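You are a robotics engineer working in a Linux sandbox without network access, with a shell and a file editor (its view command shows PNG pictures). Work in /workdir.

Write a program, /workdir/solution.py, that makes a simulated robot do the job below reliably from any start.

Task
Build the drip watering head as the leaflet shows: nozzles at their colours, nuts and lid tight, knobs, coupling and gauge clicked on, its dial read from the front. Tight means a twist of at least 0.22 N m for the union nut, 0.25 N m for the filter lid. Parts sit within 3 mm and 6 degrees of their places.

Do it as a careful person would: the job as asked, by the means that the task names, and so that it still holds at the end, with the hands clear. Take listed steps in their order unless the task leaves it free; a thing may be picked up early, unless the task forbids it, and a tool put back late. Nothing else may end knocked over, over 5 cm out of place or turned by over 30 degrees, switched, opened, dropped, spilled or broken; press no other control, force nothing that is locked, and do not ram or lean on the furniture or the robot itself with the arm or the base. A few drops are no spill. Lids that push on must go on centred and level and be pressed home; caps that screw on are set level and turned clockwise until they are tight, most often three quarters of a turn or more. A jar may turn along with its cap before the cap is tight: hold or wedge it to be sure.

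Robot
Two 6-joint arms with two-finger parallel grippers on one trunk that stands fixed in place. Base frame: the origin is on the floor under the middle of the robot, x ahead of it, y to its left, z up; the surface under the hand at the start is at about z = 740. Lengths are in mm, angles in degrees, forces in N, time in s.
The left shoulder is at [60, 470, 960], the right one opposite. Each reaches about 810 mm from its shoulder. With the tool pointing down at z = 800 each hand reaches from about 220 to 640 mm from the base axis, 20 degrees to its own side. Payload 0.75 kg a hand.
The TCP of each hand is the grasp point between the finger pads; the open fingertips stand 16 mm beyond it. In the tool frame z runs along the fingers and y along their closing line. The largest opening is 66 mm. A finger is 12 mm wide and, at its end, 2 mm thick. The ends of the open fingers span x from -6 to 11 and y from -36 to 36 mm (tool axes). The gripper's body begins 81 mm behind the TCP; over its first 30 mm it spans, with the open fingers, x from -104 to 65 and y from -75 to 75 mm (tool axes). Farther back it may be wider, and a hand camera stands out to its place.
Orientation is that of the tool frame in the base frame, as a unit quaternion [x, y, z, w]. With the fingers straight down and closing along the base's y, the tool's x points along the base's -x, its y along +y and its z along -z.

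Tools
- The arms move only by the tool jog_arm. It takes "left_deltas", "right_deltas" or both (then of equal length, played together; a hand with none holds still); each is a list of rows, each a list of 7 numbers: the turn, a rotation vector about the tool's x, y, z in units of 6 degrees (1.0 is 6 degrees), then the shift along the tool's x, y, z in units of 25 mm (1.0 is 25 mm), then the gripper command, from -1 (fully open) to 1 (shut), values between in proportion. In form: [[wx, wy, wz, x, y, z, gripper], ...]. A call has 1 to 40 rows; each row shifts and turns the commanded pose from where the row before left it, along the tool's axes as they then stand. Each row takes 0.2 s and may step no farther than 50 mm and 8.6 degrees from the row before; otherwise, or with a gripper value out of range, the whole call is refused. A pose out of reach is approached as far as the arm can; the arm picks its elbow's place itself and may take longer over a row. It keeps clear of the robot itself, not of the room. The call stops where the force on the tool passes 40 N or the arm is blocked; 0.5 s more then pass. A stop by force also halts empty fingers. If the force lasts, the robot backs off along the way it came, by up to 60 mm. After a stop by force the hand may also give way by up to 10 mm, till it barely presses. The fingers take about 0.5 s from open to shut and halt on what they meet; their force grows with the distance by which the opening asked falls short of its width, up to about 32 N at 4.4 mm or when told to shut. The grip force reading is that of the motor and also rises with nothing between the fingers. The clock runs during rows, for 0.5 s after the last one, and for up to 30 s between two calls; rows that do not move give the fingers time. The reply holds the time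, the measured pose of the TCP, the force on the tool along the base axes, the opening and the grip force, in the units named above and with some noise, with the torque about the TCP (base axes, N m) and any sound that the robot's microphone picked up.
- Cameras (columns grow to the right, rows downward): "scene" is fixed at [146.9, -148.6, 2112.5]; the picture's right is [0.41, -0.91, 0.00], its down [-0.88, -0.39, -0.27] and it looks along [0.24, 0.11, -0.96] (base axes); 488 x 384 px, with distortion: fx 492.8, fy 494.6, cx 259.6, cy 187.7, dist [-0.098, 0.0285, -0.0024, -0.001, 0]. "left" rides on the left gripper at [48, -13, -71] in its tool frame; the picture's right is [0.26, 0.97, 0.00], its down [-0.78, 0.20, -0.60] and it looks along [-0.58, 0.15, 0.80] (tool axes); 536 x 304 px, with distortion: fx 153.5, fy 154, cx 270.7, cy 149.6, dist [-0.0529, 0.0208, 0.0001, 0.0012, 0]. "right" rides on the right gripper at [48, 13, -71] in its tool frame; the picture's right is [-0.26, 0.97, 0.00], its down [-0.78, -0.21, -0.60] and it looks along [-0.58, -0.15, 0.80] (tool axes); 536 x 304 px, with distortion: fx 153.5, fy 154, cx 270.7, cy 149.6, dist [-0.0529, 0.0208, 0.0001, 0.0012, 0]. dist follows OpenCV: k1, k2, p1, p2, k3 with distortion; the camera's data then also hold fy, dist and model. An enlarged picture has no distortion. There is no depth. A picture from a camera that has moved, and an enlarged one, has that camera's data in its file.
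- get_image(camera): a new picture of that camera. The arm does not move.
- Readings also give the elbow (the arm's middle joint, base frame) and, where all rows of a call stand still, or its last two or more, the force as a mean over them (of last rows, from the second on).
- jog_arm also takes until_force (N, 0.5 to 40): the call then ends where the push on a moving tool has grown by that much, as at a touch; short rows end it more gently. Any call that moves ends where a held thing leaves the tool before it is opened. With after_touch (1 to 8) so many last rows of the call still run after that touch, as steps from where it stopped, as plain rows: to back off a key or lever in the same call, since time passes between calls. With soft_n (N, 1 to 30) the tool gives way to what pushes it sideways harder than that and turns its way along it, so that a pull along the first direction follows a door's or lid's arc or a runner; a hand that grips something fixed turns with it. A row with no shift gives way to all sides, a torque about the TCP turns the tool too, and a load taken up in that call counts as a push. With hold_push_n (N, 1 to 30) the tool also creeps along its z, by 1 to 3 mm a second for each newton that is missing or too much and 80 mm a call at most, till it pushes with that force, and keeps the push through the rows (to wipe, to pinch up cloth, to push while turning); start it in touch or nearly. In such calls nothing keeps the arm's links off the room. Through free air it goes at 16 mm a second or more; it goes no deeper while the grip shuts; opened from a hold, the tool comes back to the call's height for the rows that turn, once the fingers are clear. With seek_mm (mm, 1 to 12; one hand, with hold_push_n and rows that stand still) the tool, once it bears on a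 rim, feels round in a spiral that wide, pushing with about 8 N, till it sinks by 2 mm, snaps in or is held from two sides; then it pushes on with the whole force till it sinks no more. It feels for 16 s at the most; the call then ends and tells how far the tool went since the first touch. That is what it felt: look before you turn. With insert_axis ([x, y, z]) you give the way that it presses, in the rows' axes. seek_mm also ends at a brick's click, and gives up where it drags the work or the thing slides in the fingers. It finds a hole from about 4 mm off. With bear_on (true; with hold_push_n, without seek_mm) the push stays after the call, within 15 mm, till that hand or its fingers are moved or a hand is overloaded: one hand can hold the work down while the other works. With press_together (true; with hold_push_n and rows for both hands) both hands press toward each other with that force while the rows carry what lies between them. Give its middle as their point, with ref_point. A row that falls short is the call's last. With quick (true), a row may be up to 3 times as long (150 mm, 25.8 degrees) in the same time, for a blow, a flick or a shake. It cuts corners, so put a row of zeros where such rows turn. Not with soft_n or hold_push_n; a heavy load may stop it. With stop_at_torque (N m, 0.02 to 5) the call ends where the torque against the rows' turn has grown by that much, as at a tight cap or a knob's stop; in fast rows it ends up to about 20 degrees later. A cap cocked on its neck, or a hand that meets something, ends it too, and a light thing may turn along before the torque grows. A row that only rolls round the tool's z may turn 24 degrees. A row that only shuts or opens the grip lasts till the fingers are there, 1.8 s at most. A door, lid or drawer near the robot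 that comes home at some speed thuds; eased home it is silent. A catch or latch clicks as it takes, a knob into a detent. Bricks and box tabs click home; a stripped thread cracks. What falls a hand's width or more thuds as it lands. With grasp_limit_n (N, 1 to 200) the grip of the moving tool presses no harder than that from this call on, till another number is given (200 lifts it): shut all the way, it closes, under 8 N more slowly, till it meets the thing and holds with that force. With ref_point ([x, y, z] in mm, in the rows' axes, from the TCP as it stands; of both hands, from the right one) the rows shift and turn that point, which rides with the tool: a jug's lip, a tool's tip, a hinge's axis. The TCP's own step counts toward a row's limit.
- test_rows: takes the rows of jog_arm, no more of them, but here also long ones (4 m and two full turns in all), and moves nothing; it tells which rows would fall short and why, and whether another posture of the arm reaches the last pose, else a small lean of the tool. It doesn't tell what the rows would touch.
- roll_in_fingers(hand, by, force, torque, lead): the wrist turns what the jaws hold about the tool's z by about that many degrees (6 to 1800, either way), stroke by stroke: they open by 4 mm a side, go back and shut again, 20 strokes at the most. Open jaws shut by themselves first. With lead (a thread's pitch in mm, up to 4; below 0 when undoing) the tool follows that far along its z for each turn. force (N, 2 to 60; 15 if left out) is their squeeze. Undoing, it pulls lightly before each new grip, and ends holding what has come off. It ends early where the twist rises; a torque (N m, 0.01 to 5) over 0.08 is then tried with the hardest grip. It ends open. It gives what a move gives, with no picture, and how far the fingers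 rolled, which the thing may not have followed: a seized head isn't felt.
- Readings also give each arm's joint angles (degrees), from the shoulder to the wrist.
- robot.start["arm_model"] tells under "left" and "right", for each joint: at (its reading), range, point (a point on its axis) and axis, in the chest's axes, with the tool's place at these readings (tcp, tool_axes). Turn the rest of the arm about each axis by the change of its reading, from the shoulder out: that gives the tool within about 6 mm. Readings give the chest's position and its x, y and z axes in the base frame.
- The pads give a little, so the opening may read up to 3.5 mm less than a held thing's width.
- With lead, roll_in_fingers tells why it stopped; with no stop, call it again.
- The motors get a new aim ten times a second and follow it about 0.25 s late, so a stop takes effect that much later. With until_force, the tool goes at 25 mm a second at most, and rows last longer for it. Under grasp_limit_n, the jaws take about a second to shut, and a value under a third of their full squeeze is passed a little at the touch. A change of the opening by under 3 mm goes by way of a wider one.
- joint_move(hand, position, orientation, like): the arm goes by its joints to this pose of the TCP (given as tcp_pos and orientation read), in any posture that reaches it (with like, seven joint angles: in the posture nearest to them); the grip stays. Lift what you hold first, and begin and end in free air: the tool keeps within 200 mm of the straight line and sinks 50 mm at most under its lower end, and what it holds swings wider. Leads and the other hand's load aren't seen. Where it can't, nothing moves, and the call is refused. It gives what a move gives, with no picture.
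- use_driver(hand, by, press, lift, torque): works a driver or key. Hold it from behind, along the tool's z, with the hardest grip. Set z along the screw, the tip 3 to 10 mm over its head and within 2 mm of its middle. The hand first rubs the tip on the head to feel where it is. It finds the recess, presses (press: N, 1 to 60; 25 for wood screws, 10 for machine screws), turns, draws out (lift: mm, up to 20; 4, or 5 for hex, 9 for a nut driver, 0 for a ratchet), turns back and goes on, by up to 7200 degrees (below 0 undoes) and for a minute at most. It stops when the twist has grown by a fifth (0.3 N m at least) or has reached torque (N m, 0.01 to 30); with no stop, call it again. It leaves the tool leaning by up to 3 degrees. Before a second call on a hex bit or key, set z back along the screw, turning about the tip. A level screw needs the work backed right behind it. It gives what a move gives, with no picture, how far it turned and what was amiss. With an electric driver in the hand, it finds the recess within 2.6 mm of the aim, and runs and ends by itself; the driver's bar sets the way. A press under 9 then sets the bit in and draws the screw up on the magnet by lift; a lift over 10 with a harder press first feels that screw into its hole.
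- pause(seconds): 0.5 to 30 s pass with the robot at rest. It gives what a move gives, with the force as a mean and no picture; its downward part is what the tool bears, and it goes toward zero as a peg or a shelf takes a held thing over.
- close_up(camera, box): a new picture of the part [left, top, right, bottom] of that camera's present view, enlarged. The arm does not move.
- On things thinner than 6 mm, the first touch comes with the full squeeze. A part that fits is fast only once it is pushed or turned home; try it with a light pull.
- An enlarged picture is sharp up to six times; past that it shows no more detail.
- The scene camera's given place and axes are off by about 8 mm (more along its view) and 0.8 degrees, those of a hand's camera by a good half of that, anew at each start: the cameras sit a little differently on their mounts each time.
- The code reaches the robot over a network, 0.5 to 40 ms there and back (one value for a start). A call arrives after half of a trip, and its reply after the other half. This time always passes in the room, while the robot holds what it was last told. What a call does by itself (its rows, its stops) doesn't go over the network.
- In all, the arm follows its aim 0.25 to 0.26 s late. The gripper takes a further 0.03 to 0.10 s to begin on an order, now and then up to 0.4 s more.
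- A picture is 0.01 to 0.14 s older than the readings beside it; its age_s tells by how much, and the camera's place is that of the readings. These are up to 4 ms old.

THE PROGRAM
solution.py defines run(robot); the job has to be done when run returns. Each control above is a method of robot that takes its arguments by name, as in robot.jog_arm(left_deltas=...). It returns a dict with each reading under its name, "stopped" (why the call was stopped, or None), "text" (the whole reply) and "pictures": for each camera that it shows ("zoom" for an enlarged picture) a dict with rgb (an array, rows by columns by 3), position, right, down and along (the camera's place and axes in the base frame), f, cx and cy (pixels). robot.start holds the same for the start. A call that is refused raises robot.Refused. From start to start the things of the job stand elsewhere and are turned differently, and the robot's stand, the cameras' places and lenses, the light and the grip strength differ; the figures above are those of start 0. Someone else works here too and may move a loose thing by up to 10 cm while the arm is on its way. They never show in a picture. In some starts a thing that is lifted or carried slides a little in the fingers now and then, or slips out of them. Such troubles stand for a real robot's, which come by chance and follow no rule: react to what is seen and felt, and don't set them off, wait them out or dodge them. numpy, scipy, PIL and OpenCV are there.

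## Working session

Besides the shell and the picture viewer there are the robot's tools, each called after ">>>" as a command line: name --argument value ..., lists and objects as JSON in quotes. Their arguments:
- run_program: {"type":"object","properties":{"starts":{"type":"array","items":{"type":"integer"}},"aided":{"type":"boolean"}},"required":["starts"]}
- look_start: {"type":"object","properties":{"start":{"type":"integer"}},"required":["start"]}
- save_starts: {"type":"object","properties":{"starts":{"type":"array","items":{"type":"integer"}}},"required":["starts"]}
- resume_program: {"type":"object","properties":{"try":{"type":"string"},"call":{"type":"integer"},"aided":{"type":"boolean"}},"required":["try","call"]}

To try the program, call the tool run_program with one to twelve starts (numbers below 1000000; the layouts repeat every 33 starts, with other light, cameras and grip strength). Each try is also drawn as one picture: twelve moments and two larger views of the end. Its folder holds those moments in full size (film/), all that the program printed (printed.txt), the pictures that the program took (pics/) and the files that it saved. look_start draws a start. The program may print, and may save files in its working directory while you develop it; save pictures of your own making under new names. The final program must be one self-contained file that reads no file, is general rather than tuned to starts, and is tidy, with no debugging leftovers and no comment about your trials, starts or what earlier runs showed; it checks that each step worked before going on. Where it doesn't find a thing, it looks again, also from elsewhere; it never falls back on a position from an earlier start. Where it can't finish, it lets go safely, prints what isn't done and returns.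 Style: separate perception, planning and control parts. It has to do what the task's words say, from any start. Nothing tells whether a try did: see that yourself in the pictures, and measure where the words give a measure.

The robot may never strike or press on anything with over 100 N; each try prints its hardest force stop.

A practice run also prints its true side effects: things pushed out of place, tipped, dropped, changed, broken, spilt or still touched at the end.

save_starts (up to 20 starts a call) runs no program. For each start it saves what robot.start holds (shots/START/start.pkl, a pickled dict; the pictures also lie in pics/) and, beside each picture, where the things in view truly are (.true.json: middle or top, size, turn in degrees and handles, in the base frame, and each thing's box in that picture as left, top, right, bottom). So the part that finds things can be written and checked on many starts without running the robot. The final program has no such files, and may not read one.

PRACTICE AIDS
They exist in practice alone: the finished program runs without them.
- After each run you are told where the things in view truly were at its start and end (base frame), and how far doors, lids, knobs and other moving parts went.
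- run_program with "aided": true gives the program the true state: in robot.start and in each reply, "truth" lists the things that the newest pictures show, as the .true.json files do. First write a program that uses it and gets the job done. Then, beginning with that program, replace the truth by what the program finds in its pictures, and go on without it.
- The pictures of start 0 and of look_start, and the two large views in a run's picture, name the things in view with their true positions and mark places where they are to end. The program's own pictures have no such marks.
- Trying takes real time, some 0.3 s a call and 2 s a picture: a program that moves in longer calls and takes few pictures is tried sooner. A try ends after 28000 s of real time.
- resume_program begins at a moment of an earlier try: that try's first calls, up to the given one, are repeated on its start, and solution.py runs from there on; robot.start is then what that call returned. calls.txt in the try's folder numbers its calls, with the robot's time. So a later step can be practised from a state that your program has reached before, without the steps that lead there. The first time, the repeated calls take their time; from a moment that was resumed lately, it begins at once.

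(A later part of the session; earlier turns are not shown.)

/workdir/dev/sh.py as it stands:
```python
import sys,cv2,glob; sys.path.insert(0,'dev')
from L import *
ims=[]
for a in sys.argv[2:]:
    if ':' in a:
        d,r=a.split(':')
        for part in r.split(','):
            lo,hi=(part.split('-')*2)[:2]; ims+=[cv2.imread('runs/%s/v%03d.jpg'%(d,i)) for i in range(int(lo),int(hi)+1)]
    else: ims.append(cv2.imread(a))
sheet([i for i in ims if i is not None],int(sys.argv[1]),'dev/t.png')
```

>>> run_program --starts '[101,107,111,115,122,133]' --aided true

```text
start 101: the program ran to its end; ended at 412 s after 291 calls; force stops 0; side effects: none; picture: runs/031_start101/film.png
truly, at the start (base frame, mm): manifold plate middle [541.0, 46.0, 779.0], turned -97.0 degrees; rubber seal middle [440.0, 400.0, 757.0], turned -90.0 degrees; red nozzle middle [505.0, 330.0, 771.0], turned -90.0 degrees; rubber seal middle [440.0, 330.0, 757.0], turned -90.0 degrees; blue nozzle middle [505.0, 260.0, 771.0], turned -90.0 degrees; rubber seal middle [440.0, 260.0, 757.0], turned -90.0 degrees; yellow nozzle middle [505.0, 400.0, 771.0], turned -90.0 degrees; filter screen middle [580.0, -333.0, 772.0], turned 160.0 degrees; filter gasket middle [449.0, -266.0, 757.0], turned -87.0 degrees; union nut middle [574.0, 422.0, 756.0], turned -45.0 degrees; valve knob middle [643.0, 400.0, 758.0], turned -90.0 degrees; union nut middle [571.0, 344.0, 756.0], turned -156.0 degrees; valve knob middle [643.0, 330.0, 758.0], turned -90.0 degrees; union nut middle [575.0, 255.0, 756.0], turned -90.0 degrees; valve knob middle [643.0, 260.0, 758.0], turned -90.0 degrees; filter lid middle [534.0, -171.0, 763.0], turned -87.0 degrees
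truly, at the end (base frame, mm): manifold plate middle [312.0, 39.0, 779.0], turned -96.0 degrees; rubber seal middle [440.0, 400.0, 757.0], turned -90.0 degrees; red nozzle middle [505.0, 330.0, 771.0], turned -90.0 degrees; rubber seal middle [440.0, 330.0, 757.0], turned -90.0 degrees; blue nozzle middle [505.0, 260.0, 771.0], turned -90.0 degrees; rubber seal middle [440.0, 260.0, 757.0], turned -90.0 degrees; yellow nozzle middle [505.0, 400.0, 771.0], turned -90.0 degrees; filter screen middle [378.0, 33.0, 806.0], turned -164.0 degrees; filter gasket middle [377.0, 31.0, 804.0], turned -34.0 degrees; union nut middle [574.0, 422.0, 756.0], turned -45.0 degrees; valve knob middle [643.0, 400.0, 758.0], turned -90.0 degrees; union nut middle [571.0, 344.0, 756.0], turned -156.0 degrees; valve knob middle [643.0, 330.0, 758.0], turned -90.0 degrees; union nut middle [575.0, 255.0, 756.0], turned -90.0 degrees; valve knob middle [643.0, 260.0, 758.0], turned -90.0 degrees; filter lid middle [534.0, -171.0, 763.0], turned -87.0 degrees
Trouble: the filter gasket is not seen in its place
Trouble: no way to take the filter gasket at [379.  31. 803.]
Trouble: no way to take the filter gasket at [379.  31. 803.]
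Trouble: no way to take the filter gasket at [379.  31. 803.]
Trouble: no way to take the filter gasket at [379.  31. 803.]
Trouble: no way to take the filter gasket at [379.  31. 803.]
Trouble: no way to take the filter gasket at [379.  31. 803.]
Trouble: no way to take the filter gasket at [379.  31. 803.]
Trouble: no way to take the filter gasket at [379.  31. 803.]
Trouble: no way to take the filter gasket at [379.  31. 803.]
Not done: filter gasket
Not done: filter lid
Not done: hose coupling
Not done: pressure gauge
Not done: valve knob
Not done: valve knob
Not done: valve knob
Not done: rubber seal
Not done: rubber seal
Not done: rubber seal
Not done: red nozzle
Not done: blue nozzle
Not done: yellow nozzle
Not done: union nut
Not done: union nut
Not done: union nut

start 107: the program ran to its end; ended at 444 s after 303 calls; force stops 0; side effects: none; picture: runs/031_start107/film.png
truly, at the start (base frame, mm): manifold plate middle [548.0, -61.0, 779.0], turned -86.0 degrees; rubber seal middle [440.0, 300.0, 757.0], turned -90.0 degrees; red nozzle middle [505.0, 230.0, 771.0], turned -90.0 degrees; rubber seal middle [440.0, 230.0, 757.0], turned -90.0 degrees; blue nozzle middle [505.0, 160.0, 771.0], turned -90.0 degrees; rubber seal middle [440.0, 160.0, 757.0], turned -90.0 degrees; yellow nozzle middle [505.0, 300.0, 771.0], turned -90.0 degrees; filter screen middle [688.0, -377.0, 754.0], turned 90.0 degrees; filter gasket middle [443.0, -369.0, 757.0], turned -87.0 degrees; union nut middle [575.0, 305.0, 756.0], turned -90.0 degrees; valve knob middle [643.0, 300.0, 758.0], turned -90.0 degrees; union nut middle [575.0, 230.0, 756.0], turned -90.0 degrees; valve knob middle [643.0, 230.0, 758.0], turned -90.0 degrees; union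 nut middle [556.0, 143.0, 756.0], turned -61.0 degrees; valve knob middle [643.0, 160.0, 758.0], turned -90.0 degrees; filter lid middle [529.0, -275.0, 763.0], turned -87.0 degrees
truly, at the end (base frame, mm): manifold plate middle [310.0, -59.0, 779.0], turned -87.0 degrees; rubber seal middle [440.0, 300.0, 757.0], turned -90.0 degrees; red nozzle middle [505.0, 230.0, 771.0], turned -90.0 degrees; rubber seal middle [440.0, 230.0, 757.0], turned -90.0 degrees; blue nozzle middle [505.0, 160.0, 771.0], turned -90.0 degrees; rubber seal middle [440.0, 160.0, 757.0], turned -90.0 degrees; yellow nozzle middle [505.0, 300.0, 771.0], turned -90.0 degrees; filter screen middle [376.0, -55.0, 806.0], turned 31.0 degrees; filter gasket middle [376.0, -55.0, 804.0], turned -56.0 degrees; union nut middle [575.0, 305.0, 756.0], turned -90.0 degrees; valve knob middle [643.0, 300.0, 758.0], turned -90.0 degrees; union nut middle [575.0, 230.0, 756.0], turned -90.0 degrees; valve knob middle [643.0, 230.0, 758.0], turned -90.0 degrees; union nut middle [556.0, 143.0, 756.0], turned -61.0 degrees; valve knob middle [643.0, 160.0, 758.0], turned -90.0 degrees; filter lid middle [529.0, -274.0, 763.0], turned -87.0 degrees
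Trouble: the filter gasket is not seen in its place
Trouble: no way to take the filter gasket at [381. -55. 804.]
Trouble: no way to take the filter gasket at [381. -55. 804.]
Trouble: no way to take the filter gasket at [381. -55. 804.]
Trouble: no way to take the filter gasket at [381. -55. 804.]
Trouble: no way to take the filter gasket at [381. -55. 804.]
Trouble: no way to take the filter gasket at [381. -55. 804.]
Trouble: no way to take the filter gasket at [381. -55. 804.]
Trouble: no way to take the filter gasket at [381. -55. 804.]
Trouble: no way to take the filter gasket at [381. -55. 804.]
Not done: filter gasket
Not done: filter lid
Not done: hose coupling
Not done: pressure gauge
Not done: valve knob
Not done: valve knob
Not done: valve knob
Not done: rubber seal
Not done: rubber seal
Not done: rubber seal
Not done: red nozzle
Not done: blue nozzle
Not done: yellow nozzle
Not done: union nut
Not done: union nut
Not done: union nut

start 111: the program ran to its end; ended at 1230 s after 878 calls; force stops 0; side effects: none; picture: runs/031_start111/film.png
truly, at the start (base frame, mm): manifold plate middle [395.0, -32.0, 779.0], turned 179.0 degrees; rubber seal middle [440.0, 350.0, 757.0], turned -90.0 degrees; red nozzle middle [505.0, 280.0, 771.0], turned -90.0 degrees; rubber seal middle [440.0, 280.0, 757.0], turned -90.0 degrees; blue nozzle middle [505.0, 210.0, 771.0], turned -90.0 degrees; rubber seal middle [440.0, 210.0, 757.0], turned -90.0 degrees; yellow nozzle middle [505.0, 350.0, 771.0], turned -90.0 degrees; filter screen middle [469.0, -405.0, 772.0], turned 15.0 degrees; filter gasket middle [455.0, -310.0, 757.0], turned -90.0 degrees; union nut middle [575.0, 355.0, 756.0], turned -90.0 degrees; valve knob middle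 [643.0, 350.0, 758.0], turned -90.0 degrees; union nut middle [584.0, 292.0, 756.0], turned 121.0 degrees; valve knob middle [643.0, 280.0, 758.0], turned -90.0 degrees; union nut middle [567.0, 225.0, 756.0], turned -118.0 degrees; valve knob middle [643.0, 210.0, 758.0], turned -90.0 degrees; filter lid middle [545.0, -220.0, 763.0], turned -90.0 degrees
truly, at the end (base frame, mm): manifold plate middle [353.0, 15.0, 779.0], turned 179.0 degrees; red nozzle middle [432.0, 71.0, 814.0], turned -106.0 degrees; rubber seal middle [355.0, 73.0, 788.0], turned -112.0 degrees; blue nozzle middle [354.0, 73.0, 814.0], turned -109.0 degrees; rubber seal middle [432.0, 71.0, 788.0], turned -106.0 degrees; yellow nozzle middle [277.0, 75.0, 814.0], turned -137.0 degrees; filter screen middle [351.0, -50.0, 806.0], turned 59.0 degrees; filter gasket middle [351.0, -50.0, 804.0], turned -47.0 degrees; union nut middle [276.0, 75.0, 796.0], turned -149.0 degrees; valve knob middle [275.0, 15.0, 798.0], turned -150.0 degrees; union nut middle [354.0, 73.0, 796.0], turned 79.0 degrees; valve knob middle [353.0, 13.0, 798.0], turned -136.0 degrees; union nut middle [432.0, 71.0, 796.0], turned -146.0 degrees; valve knob middle [431.0, 11.0, 798.0], turned -106.0 degrees; filter lid middle [351.0, -51.0, 821.0], turned -94.0 degrees; hose coupling middle [429.0, -53.0, 812.0], turned -58.0 degrees
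Trouble: stopped in row 8 (right hand): the held thing left the tool; the commanded pose is now the measured one

start 115: the program ran to its end; ended at 1552 s after 1063 calls; force stops 0; side effects: none; picture: runs/031_start115/film.png
truly, at the start (base frame, mm): manifold plate middle [518.0, 40.0, 779.0], turned 13.0 degrees; red nozzle middle [505.0, 330.0, 771.0], turned -90.0 degrees; rubber seal middle [440.0, 330.0, 757.0], turned -90.0 degrees; blue nozzle middle [505.0, 260.0, 771.0], turned -90.0 degrees; rubber seal middle [440.0, 260.0, 757.0], turned -90.0 degrees; yellow nozzle middle [505.0, 400.0, 771.0], turned -90.0 degrees; filter screen middle [349.0, -183.0, 754.0], turned 86.0 degrees; filter gasket middle [443.0, -260.0, 757.0], turned -90.0 degrees; union nut middle [565.0, 386.0, 756.0], turned 160.0 degrees; valve knob middle [643.0, 400.0, 758.0], turned -90.0 degrees; union nut middle [575.0, 330.0, 756.0], turned -90.0 degrees; valve knob middle [643.0, 330.0, 758.0], turned -90.0 degrees; union nut middle [579.0, 264.0, 756.0], turned 36.0 degrees; valve knob middle [640.0, 249.0, 758.0], turned 125.0 degrees; filter lid middle [534.0, -171.0, 763.0], turned -90.0 degrees; hose coupling middle [533.0, -266.0, 774.0], turned -90.0 degrees
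truly, at the end (base frame, mm): manifold plate middle [336.0, 1.0, 779.0], turned 11.0 degrees; red nozzle middle [270.0, -71.0, 814.0], turned -140.0 degrees; blue nozzle middle [347.0, -56.0, 814.0], turned -123.0 degrees; rubber seal middle [271.0, -71.0, 788.0], turned 67.0 degrees; yellow nozzle middle [424.0, -41.0, 814.0], turned -155.0 degrees; filter screen middle [323.0, 66.0, 806.0], turned -13.0 degrees; filter gasket middle [324.0, 65.0, 804.0], turned -20.0 degrees; union nut middle [424.0, -41.0, 796.0], turned 112.0 degrees; valve knob middle [412.0, 18.0, 798.0], turned -140.0 degrees; union nut middle [347.0, -56.0, 796.0], turned -153.0 degrees; valve knob middle [335.0, 3.0, 798.0], turned -140.0 degrees; union nut middle [271.0, -71.0, 796.0], turned -28.0 degrees; valve knob middle [259.0, -13.0, 798.0], turned 76.0 degrees; filter lid middle [323.0, 65.0, 821.0], turned -58.0 degrees; pressure gauge middle [399.0, 81.0, 802.0], turned 12.0 degrees; parts board middle [535.0, 331.0, 749.0], turned -90.0 degrees

start 122: the program ran to its end; ended at 2038 s after 1861 calls; force stops 0; side effects: none; picture: runs/031_start122/film.png
truly, at the start (base frame, mm): manifold plate middle [525.0, 38.0, 779.0], turned -86.0 degrees; rubber seal middle [430.0, 392.0, 757.0], turned -88.0 degrees; red nozzle middle [498.0, 324.0, 771.0], turned -88.0 degrees; rubber seal middle [433.0, 322.0, 757.0], turned -88.0 degrees; blue nozzle middle [500.0, 254.0, 771.0], turned -88.0 degrees; rubber seal middle [435.0, 252.0, 757.0], turned -88.0 degrees; yellow nozzle middle [495.0, 394.0, 771.0], turned -88.0 degrees; filter screen middle [350.0, 122.0, 764.0], turned -8.0 degrees; filter gasket middle [455.0, -260.0, 757.0], turned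 -90.0 degrees; union nut middle [565.0, 402.0, 756.0], turned -88.0 degrees; valve knob middle [633.0, 399.0, 758.0], turned -88.0 degrees; union nut middle [583.0, 328.0, 756.0], turned 67.0 degrees; valve knob middle [635.0, 329.0, 758.0], turned -88.0 degrees; union nut middle [570.0, 252.0, 756.0], turned -88.0 degrees; valve knob middle [638.0, 259.0, 758.0], turned -88.0 degrees; filter lid middle [545.0, -170.0, 763.0], turned -90.0 degrees
truly, at the end (base frame, mm): manifold plate middle [320.0, 31.0, 779.0], turned -85.0 degrees; rubber seal middle [430.0, 392.0, 757.0], turned -88.0 degrees; red nozzle middle [498.0, 324.0, 771.0], turned -88.0 degrees; rubber seal middle [433.0, 322.0, 757.0], turned -88.0 degrees; blue nozzle middle [500.0, 254.0, 771.0], turned -88.0 degrees; rubber seal middle [435.0, 252.0, 757.0], turned -88.0 degrees; yellow nozzle middle [495.0, 394.0, 771.0], turned -88.0 degrees; filter screen middle [383.0, 34.0, 808.0], turned -1.0 degrees; filter gasket middle [379.0, 27.0, 813.0], turned -138.0 degrees; union nut middle [565.0, 402.0, 756.0], turned -88.0 degrees; valve knob middle [633.0, 399.0, 758.0], turned -88.0 degrees; union nut middle [583.0, 328.0, 756.0], turned 67.0 degrees; valve knob middle [635.0, 329.0, 758.0], turned -88.0 degrees; union nut middle [570.0, 252.0, 756.0], turned -88.0 degrees; valve knob middle [638.0, 259.0, 758.0], turned -88.0 degrees; filter lid middle [301.0, -157.0, 755.0], turned -104.0 degrees
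Trouble: the filter gasket is not seen in its place
Trouble: the fingers closed to 0 mm on the filter gasket
Trouble: stopped in row 6 (left hand): the held thing left the tool; the commanded pose is now the measured one
Trouble: the filter lid does not go on
Trouble: the filter lid does not go on
Trouble: the filter lid does not go on
Trouble: the filter lid does not go on
Trouble: the filter lid does not go on
Trouble: the filter lid does not go on
Trouble: the filter lid does not go on
Trouble: the filter lid does not go on
Trouble: the filter lid does not go on
Trouble: the filter lid does not go on
Not done: filter lid
Not done: hose coupling
Not done: pressure gauge
Not done: valve knob
Not done: valve knob
Not done: valve knob
Not done: rubber seal
Not done: rubber seal
Not done: rubber seal
Not done: red nozzle
Not done: blue nozzle
Not done: yellow nozzle
Not done: union nut
Not done: union nut
Not done: union nut

start 133: the program ran to its end; ended at 1373 s after 970 calls; force stops 0; side effects: none; picture: runs/031_start133/film.png
truly, at the start (base frame, mm): manifold plate middle [435.0, 94.0, 779.0], turned 166.0 degrees; rubber seal middle [490.0, 450.0, 757.0], turned -90.0 degrees; red nozzle middle [555.0, 380.0, 771.0], turned -90.0 degrees; rubber seal middle [490.0, 380.0, 757.0], turned -90.0 degrees; blue nozzle middle [555.0, 310.0, 771.0], turned -90.0 degrees; rubber seal middle [490.0, 310.0, 757.0], turned -90.0 degrees; yellow nozzle middle [555.0, 450.0, 771.0], turned -90.0 degrees; filter screen middle [650.0, -81.0, 772.0], turned 143.0 degrees; filter gasket middle [495.0, -221.0, 757.0], turned -86.0 degrees; union nut middle [625.0, 455.0, 756.0], turned -90.0 degrees; valve knob middle [693.0, 450.0, 758.0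], turned -90.0 degrees; union nut middle [643.0, 396.0, 756.0], turned -172.0 degrees; valve knob middle [693.0, 380.0, 758.0], turned -90.0 degrees; union nut middle [625.0, 305.0, 756.0], turned -90.0 degrees; valve knob middle [693.0, 310.0, 758.0], turned -90.0 degrees; filter lid middle [578.0, -125.0, 763.0], turned -86.0 degrees
truly, at the end (base frame, mm): manifold plate middle [407.0, 96.0, 779.0], turned 167.0 degrees; red nozzle middle [496.0, 136.0, 814.0], turned -119.0 degrees; rubber seal middle [420.0, 152.0, 788.0], turned -112.0 degrees; blue nozzle middle [420.0, 152.0, 814.0], turned -118.0 degrees; rubber seal middle [497.0, 135.0, 788.0], turned -109.0 degrees; yellow nozzle middle [344.0, 170.0, 814.0], turned -133.0 degrees; filter gasket middle [393.0, 33.0, 804.0], turned -97.0 degrees; union nut middle [344.0, 170.0, 796.0], turned -146.0 degrees; valve knob middle [331.0, 111.0, 798.0], turned -147.0 degrees; union nut middle [496.0, 136.0, 796.0], turned 147.0 degrees; valve knob middle [407.0, 94.0, 798.0], turned -133.0 degrees; union nut middle [420.0, 153.0, 796.0], turned -161.0 degrees; valve knob middle [483.0, 77.0, 798.0], turned -118.0 degrees; filter lid middle [393.0, 32.0, 821.0], turned -56.0 degrees; hose coupling middle [469.0, 15.0, 812.0], turned -70.0 degrees; pressure gauge middle [317.0, 49.0, 802.0], turned 168.0 degrees
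```

```bash
cd /workdir && for s in 101 107 111 115 122 133; do echo "== $s"; grep "SEATED\|astray\|END\|dial\|PRESS\|turned\|pop" runs/031_start$s/log.txt | cut -c1-150 | head -48; done
```

```text
== 101
 289.1   SEATED True 0.87 91 [ 0.4 -0.4  0.7 -0.6 -0.3] v51
 336.9   SEATED False 0.00 0 [0. 0. 0. 0. 0.] v61
 336.9   astray 0.97 [-0.9 -1.   0.9  0.9  0.7]
 339.5   SEATED False 0.00 0 [0. 0. 0. 0. 0.] v63
 339.5   astray 1.00 [-0.7 -0.9 -0.1  1.3  1.8]
 342.2   SEATED False 0.00 0 [0. 0. 0. 0. 0.] v65
 342.2   astray 1.00 [-0.9 -0.9  0.5  0.8 -0.4]
 346.2   SEATED False 0.00 0 [0. 0. 0. 0. 0.] v67
 346.2   astray 0.95 [-1.  -1.2  1.5  1.2  0.2]
 411.7 END calls 291 real 429
== 107
 329.8   SEATED True 0.91 86 [ 0.6 -0.7  1.   0.4 -1.6] v52
 373.4   SEATED False 0.00 0 [0. 0. 0. 0. 0.] v62
 373.4   astray 1.00 [ 0.   0.1  0.9 -1.  -0.2]
 375.4   SEATED False 0.00 0 [0. 0. 0. 0. 0.] v64
 375.4   astray 1.00 [ 0.3  0.   1.3  0.4 -0.7]
 378.3   SEATED False 0.00 0 [0. 0. 0. 0. 0.] v66
 378.3   astray 1.00 [ 0.2 -0.1  1.5  0.1 -0.6]
 382.3   SEATED False 0.00 0 [0. 0. 0. 0. 0.] v68
 382.3   astray 1.00 [ 0.1  0.1  1.1 -0.7  1.5]
 443.9 END calls 303 real 464
== 111
 210.1   SEATED True 0.90 84 [ 0.9  0.1  0.3 -0.5 -0.9] v41
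 283.7   SEATED False 0.98 98 [-0.1 -0.1 10.6 15.5  1.9] v56
 283.7   astray 0.97 [-0.1 -0.1 10.6 15.2  1.3]
 285.6   SEATED True 0.73 103 [-0.6  0.8  7.7  5.2 -7.6] v58
 323.8   SEATED True 0.88 129 [-0.   0.4 -0.9  0.6 -1.4] v67
 412.6  turned 1119 True
 412.6   SEATED True 0.89 137 [-0.8  0.  -0.5 -1.  -1.4] v71
 459.7   SEATED True 0.83 125 [-1.2  0.2  2.1  1.7 -1. ] v80
 470.0   dial -133 q 0.79
 474.9   dial -133 q 0.75
 477.0   dial 167 q 0.72
 489.0   dial 167 q 0.70
 495.5   dial 167 q 0.75
 498.0   dial 167 q 0.74
 517.7   dial 0 q 0.78
 517.7   SEATED True 0.98 149 [-1.5 -0.2  0.9 -0.   1.8] v93
 557.9   SEATED True 0.88 78 [-2.2  1.9  2.6  0.3 -0.5] v102
 600.9   SEATED True 0.89 74 [-1.2  1.6  1.9 -1.  -0.2] v111
 640.3   SEATED True 0.91 74 [-0.8  1.7  1.9 -0.4 -1.6] v120
 677.0   SEATED True [np.float64(1.0), np.float64(0.0)] v130
 713.7   SEATED True [np.float64(1.0), np.float64(0.0)] v140
 743.5   SEATED True [np.float64(1.0), np.float64(0.0)] v149
 777.3   SEATED True 0.75 32 [ 1.6 -1.1 -3.7 -1.4 -1.6] v158
 812.6   SEATED True 0.60 55 [-0.2  0.4  2.4 -1.2 -2.3] v168
 851.0   SEATED True 0.76 55 [-0.4  1.4  5.1 -0.6 -2.6] v177
 894.8   SEATED True 0.93 99 [-1.2  0.7  1.5 -0.5 -0.7] v186
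 971.0  turned 1099 True
 971.0   SEATED True 0.89 95 [-0.3  0.8  1.5  0.  -0.5] v190
1014.2   SEATED True 0.70 88 [ 2.  -0.1  0.5  0.8 -7.9] v199
1098.3  turned 1105 True
1098.3   SEATED True 0.87 97 [0.4 1.5 2.7 0.5 0.2] v203
1145.9   SEATED True 0.89 93 [-0.8  1.1  1.1 -0.4 -0.9] v212
1225.7  turned 1090 True
1225.7   SEATED True 0.89 93 [ 0.   1.5  2.2  0.1 -0.9] v216
1229.7 END calls 878 real 1512
== 115
 323.8   SEATED True 0.84 88 [ 0.8  0.1 -0.2 -0.6 -0.6] v55
 376.4   SEATED True 1.00 70 [ 0.6 -0.5  0.1  0.2  0.8] v65
 416.7   SEATED True 0.92 132 [-0.4  0.1 -1.2  1.3 -0.6] v74
 507.5  turned 1093 True
 507.5   SEATED True 0.89 130 [-0.4 -0.4 -0.9 -0.5 -0.1] v78
 561.4   SEATED True 0.89 122 [-1.7 -0.7  4.5  2.7 -1.6] v87
 566.4   dial -101 q 0.73
 570.7   dial -101 q 0.76
 572.8   dial -86 q 0.67
 582.0   dial -85 q 0.46
 587.9   dial -86 q 0.77
 590.2   dial -86 q 0.75
 603.4   dial 1 q 0.77
 603.4   SEATED True 0.84 183 [ 0.3 -1.8  0.2 -0.9  0.7] v97
 652.6   SEATED True 0.96 76 [-1.7  2.5  2.   0.1 -0.1] v106
 701.4   SEATED True 0.93 76 [-2.   1.6  2.2 -0.2  0.1] v115
 744.6   SEATED True 0.86 77 [-1.8  1.1  2.5  0.1 -0.2] v124
 877.0   SEATED True [np.float64(0.62), np.float64(0.0)] v148
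 922.6   SEATED True [np.float64(0.83), np.float64(0.0)] v158
 970.5   SEATED True [np.float64(1.0), np.float64(0.0)] v168
1039.7   SEATED False 0.78 32 [ 2.9 -4.3 -2.3 -5.3 -4. ] v181
1039.7   astray 0.80 [ 1.9 -3.2 -2.6 -3.9 -2.7]
1048.3   SEATED True 0.85 52 [-0.8  0.5  1.3 -0.4  1.9] v183
1097.7   SEATED False 0.84 32 [ 3.  -4.2 -1.4 -4.4 -2.7] v192
1097.7   astray 0.88 [ 2.4 -3.6 -1.2 -3.8 -2.1]
1099.5   SEATED True 0.84 56 [ 0.8 -1.3  0.4 -1.3 -1. ] v194
1142.1   SEATED True 0.98 53 [ 0.5 -0.6 -0.2 -1.2 -1.9] v203
1191.7   SEATED True 0.92 99 [-1.   1.   1.4 -0.1 -0.1] v212
1288.6  turned 1107 True
1288.6   SEATED True 0.97 91 [-0.8 -0.1  1.4  0.  -0. ] v216
1339.5   SEATED True 0.92 95 [-1.2  1.8  2.1 -0.8  0.3] v225
1420.5  turned 1100 True
1420.5   SEATED True 0.94 93 [-1.3  0.4  2.1  0.2 -0.3] v229
1465.6   SEATED True 0.96 95 [-1.6  1.3  1.8 -0.9 -0.4] v238
1548.0  turned 1096 True
1548.0   SEATED True 0.90 91 [-1.3  0.6  2.6  0.1 -0.1] v242
1552.2 END calls 1063 real 1891
== 122
 305.6   SEATED True 0.91 80 [ 0.6  0.4  1.2  0.8 -1. ] v53
 361.5   SEATED False 1.00 86 [-0.7 -0.2 10.6 -9.3 13. ] v63
 361.5   astray 1.00 [-0.7 -0.2 10.6 -9.3 12.9]
 364.5   SEATED False 1.00 101 [-0.8 -0.5 11.4 -9.3 12.7] v65
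 364.5   astray 1.00 [-0.8 -0.6 11.4 -9.3 12.8]
 367.2   SEATED False 0.99 98 [-0.3  0.  10.7 -8.2 12.5] v67
 367.2   astray 0.99 [-0.3 -0.  10.8 -8.3 12.5]
 371.2   SEATED False 1.00 90 [-0.3 -0.  10.1 -9.3 12.6] v69
 371.2   astray 1.00 [-0.3 -0.  10.2 -9.3 12.7]
 441.7   SEATED False 0.73 37 [ -3.8  -3.2   1.4  14.5 -13.4] v81
 441.7   astray 0.83 [ -3.9  -3.5   1.9  15.2 -14.8]
 444.5   SEATED True 0.62 74 [-1.6 -3.2 -2.3 -3.9  1.6] v83
2038.1 END calls 1861 real 2370
== 133
 262.2   SEATED True 0.86 84 [-0.5  0.5  0.6  0.5 -0.6] v49
 315.7   SEATED True 0.71 72 [ 0.2  0.8  3.7  7.3 -0.2] v59
 354.2   SEATED True 0.92 133 [ 0.1  0.6 -1.6  0.9 -0.7] v68
 441.6  turned 1092 True
 441.6   SEATED True 0.95 128 [-0.4  0.2 -0.8 -1.5 -0.1] v72
 494.9   SEATED True 0.85 128 [-1.  -0.2  4.6  0.5 -0.3] v81
 494.9  PRESS
 520.7   SEATED True 0.79 136 [-1.4  0.5  0.6 -0.4  0.1] v84
 531.7   dial -85 q 0.66
 534.9   dial -85 q 0.66
 536.8   dial -116 q 0.58
 548.5   dial -116 q 0.39
 556.0   dial -116 q 0.78
 574.2   dial -116 q 0.76
 576.2   dial 109 q 0.74
 586.0   dial 109 q 0.70
 591.3   dial 109 q 0.74
 593.5   dial 109 q 0.74
 608.5   dial 0 q 0.78
 608.5   SEATED True 0.95 151 [-0.5 -0.6 -0.5 -1.2  0.5] v98
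 657.5   SEATED True 0.88 78 [-2.3  1.8  2.1  0.3 -1. ] v107
 693.0   SEATED True 0.91 76 [-1.8  2.3  2.3 -0.4 -0.2] v116
 733.1   SEATED True 0.92 76 [-1.9  2.3  2.2 -0.3 -0.1] v125
 765.9   SEATED True [np.float64(1.0), np.float64(0.0)] v134
 808.2   SEATED True [np.float64(1.0), np.float64(0.0)] v144
 851.6   SEATED True [np.float64(1.0), np.float64(0.0)] v154
 887.7   SEATED True 0.89 53 [ 0.5  0.2 -1.1 -0.5 -1.7] v163
 938.5   SEATED True 0.87 53 [ 0.3 -0.9 -0.5 -1.1 -1. ] v174
 991.8   SEATED True 0.85 39 [ 2.6 -1.4  2.4 -3.2 -5.3] v185
1041.6   SEATED True 0.96 102 [-1.   0.6  1.8 -0.6 -0. ] v196
1111.5  turned 1090 True
1111.5   SEATED True 0.91 100 [-0.5  1.2  1.9 -0.3  0.2] v200
1156.4   SEATED True 0.90 102 [-0.5  1.5  1.  -0.7 -0.6] v209
1243.9  turned 1090 True
1243.9   SEATED True 0.89 98 [-0.6  1.5  2.6 -0.2  0.7] v213
1288.6   SEATED True 0.91 103 [-2.9  0.5  3.2 -0.3 -0.1] v222
1368.0  turned 1102 True
1368.0   SEATED True 0.85 95 [ 0.2  1.6  3.3  0.5 -0.4] v226
1372.7 END calls 970 real 1643
```

```bash
cd /workdir && python3 dev/sh.py 3 031_start101:59-61 031_start111:54-58 031_start122:60-63 && grep -v "roll \|pull\|  plate 0.[6-9]\|  settle\|approach\|find_parts" runs/031_start122/log.txt | sed -n '/filter gasket 0 call/,/===== filter lid/p' | cut -c1-200 | head -70
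```

```text
 305.6 ===== filter gasket 0 call 188 real 329
 313.3   part filter gasket 0.76 at [ 452.4 -259.7  756.7] tilt 2 d [ 1.7  1.7 -2. ] v54
 315.3   part filter gasket 0.72 at [ 452.3 -259.8  756.9] tilt 1 d [-0.1 -0.   0.2] v55
 322.0   sunk [ 0.8 -0.  -2.1 -0.1 -0.1  0.1]
 326.9   part filter gasket 0.60 at [ 453.2 -261.5  757.4] tilt 3 d [-0.1 -0.   0.5] v56
 335.4   sunk [ 0.4 -0.6 -0.1  0.1 -0.1 -0.1]
 336.3   closed 4.6 9.1
 339.4   held 0.99 168 change [-0.1 -0.2 -0.2  0.2 -0.3 -0. ] gap 4.6 v57
 339.4  insert 0
 344.4   held 0.89 163 change [-0.1  0.1  0.1 -0.  -0.2  0. ] gap 4.6 v58
 346.6   held 0.88 164 change [-0.1  0.  -0.1 -0.   0.1  0. ] gap 4.6 v60
 357.8   sunk [ 0.4  0.4  1.2  0.1 -0.  -0.2]
 357.8   lower True 78.5(1.2,0.8) 78.5(1.0,0.6) 78.6(0.9,0.4) 78.6(0.7,0.1)
 361.5   SEATED False 1.00 86 [-0.7 -0.2 10.6 -9.3 13. ] v63
 361.5   astray 1.00 [-0.7 -0.2 10.6 -9.3 12.9]
 364.5   SEATED False 1.00 101 [-0.8 -0.5 11.4 -9.3 12.7] v65
 364.5   astray 1.00 [-0.8 -0.6 11.4 -9.3 12.8]
 367.2   SEATED False 0.99 98 [-0.3  0.  10.7 -8.2 12.5] v67
 367.2   astray 0.99 [-0.3 -0.  10.8 -8.3 12.5]
 371.2   SEATED False 1.00 90 [-0.3 -0.  10.1 -9.3 12.6] v69
 371.2   astray 1.00 [-0.3 -0.  10.2 -9.3 12.7]
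 371.2 PRINT Trouble: the filter gasket is not seen in its place
 371.2 RECOVER call 243 
 371.2    right [385.  34. 886.] 11.5 v70
 383.3 find_plate 0.85 674 [318.  32. 740.] v71
 383.3 ===== filter gasket 0 call 251 real 408
 387.2   part filter gasket 0.98 at [381.6  38.9 812.5] tilt 16 d [0.2 1.4 1.1] v72
 389.0   part filter gasket 0.92 at [381.6  39.  812.6] tilt 16 d [-0.   0.1  0.1] v73
 397.1   sunk [ 0.6 -2.   3.  -0.3 -0.  -0.1]
 398.0   closed 0.0 15.0
 399.0 PRINT Trouble: the fingers closed to 0 mm on the filter gasket
 399.0 RECOVER call 264 
 399.0    left [368.  23. 839.] 0.0 v74
 408.4 find_plate 0.84 654 [318.  32. 741.] v75
 408.4 ===== filter gasket 0 call 272 real 428
 412.3   part filter gasket 0.98 at [381.6  39.  812.5] tilt 16 d [-0.  -0.  -0.1] v76
 414.3   part filter gasket 0.92 at [381.4  38.7 812.9] tilt 16 d [-0.2 -0.3  0.4] v77
 424.4   sunk [-0.8 -0.3 -0.  -0.4  0.2  0.1]
 426.0   closed 4.6 10.9
 428.6    ! jog_arm stopped in row 6 (left hand): the held thing left the tool; the commanded pose is now the measured one []
 428.6 PRINT Trouble: stopped in row 6 (left hand): the held thing left the tool; the commanded pose is now the measured one
 428.6 RECOVER call 288 
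 428.6    left [361.  29. 858.] 0.0 v78
 437.9 find_plate 0.86 666 [318.  32. 740.] v79
 437.9 ===== filter gasket 0 call 296 real 454
 441.7   SEATED False 0.73 37 [ -3.8  -3.2   1.4  14.5 -13.4] v81
 441.7   astray 0.83 [ -3.9  -3.5   1.9  15.2 -14.8]
 444.5   SEATED True 0.62 74 [-1.6 -3.2 -2.3 -3.9  1.6] v83
 444.5 ===== filter lid 0 call 300 real 460
```

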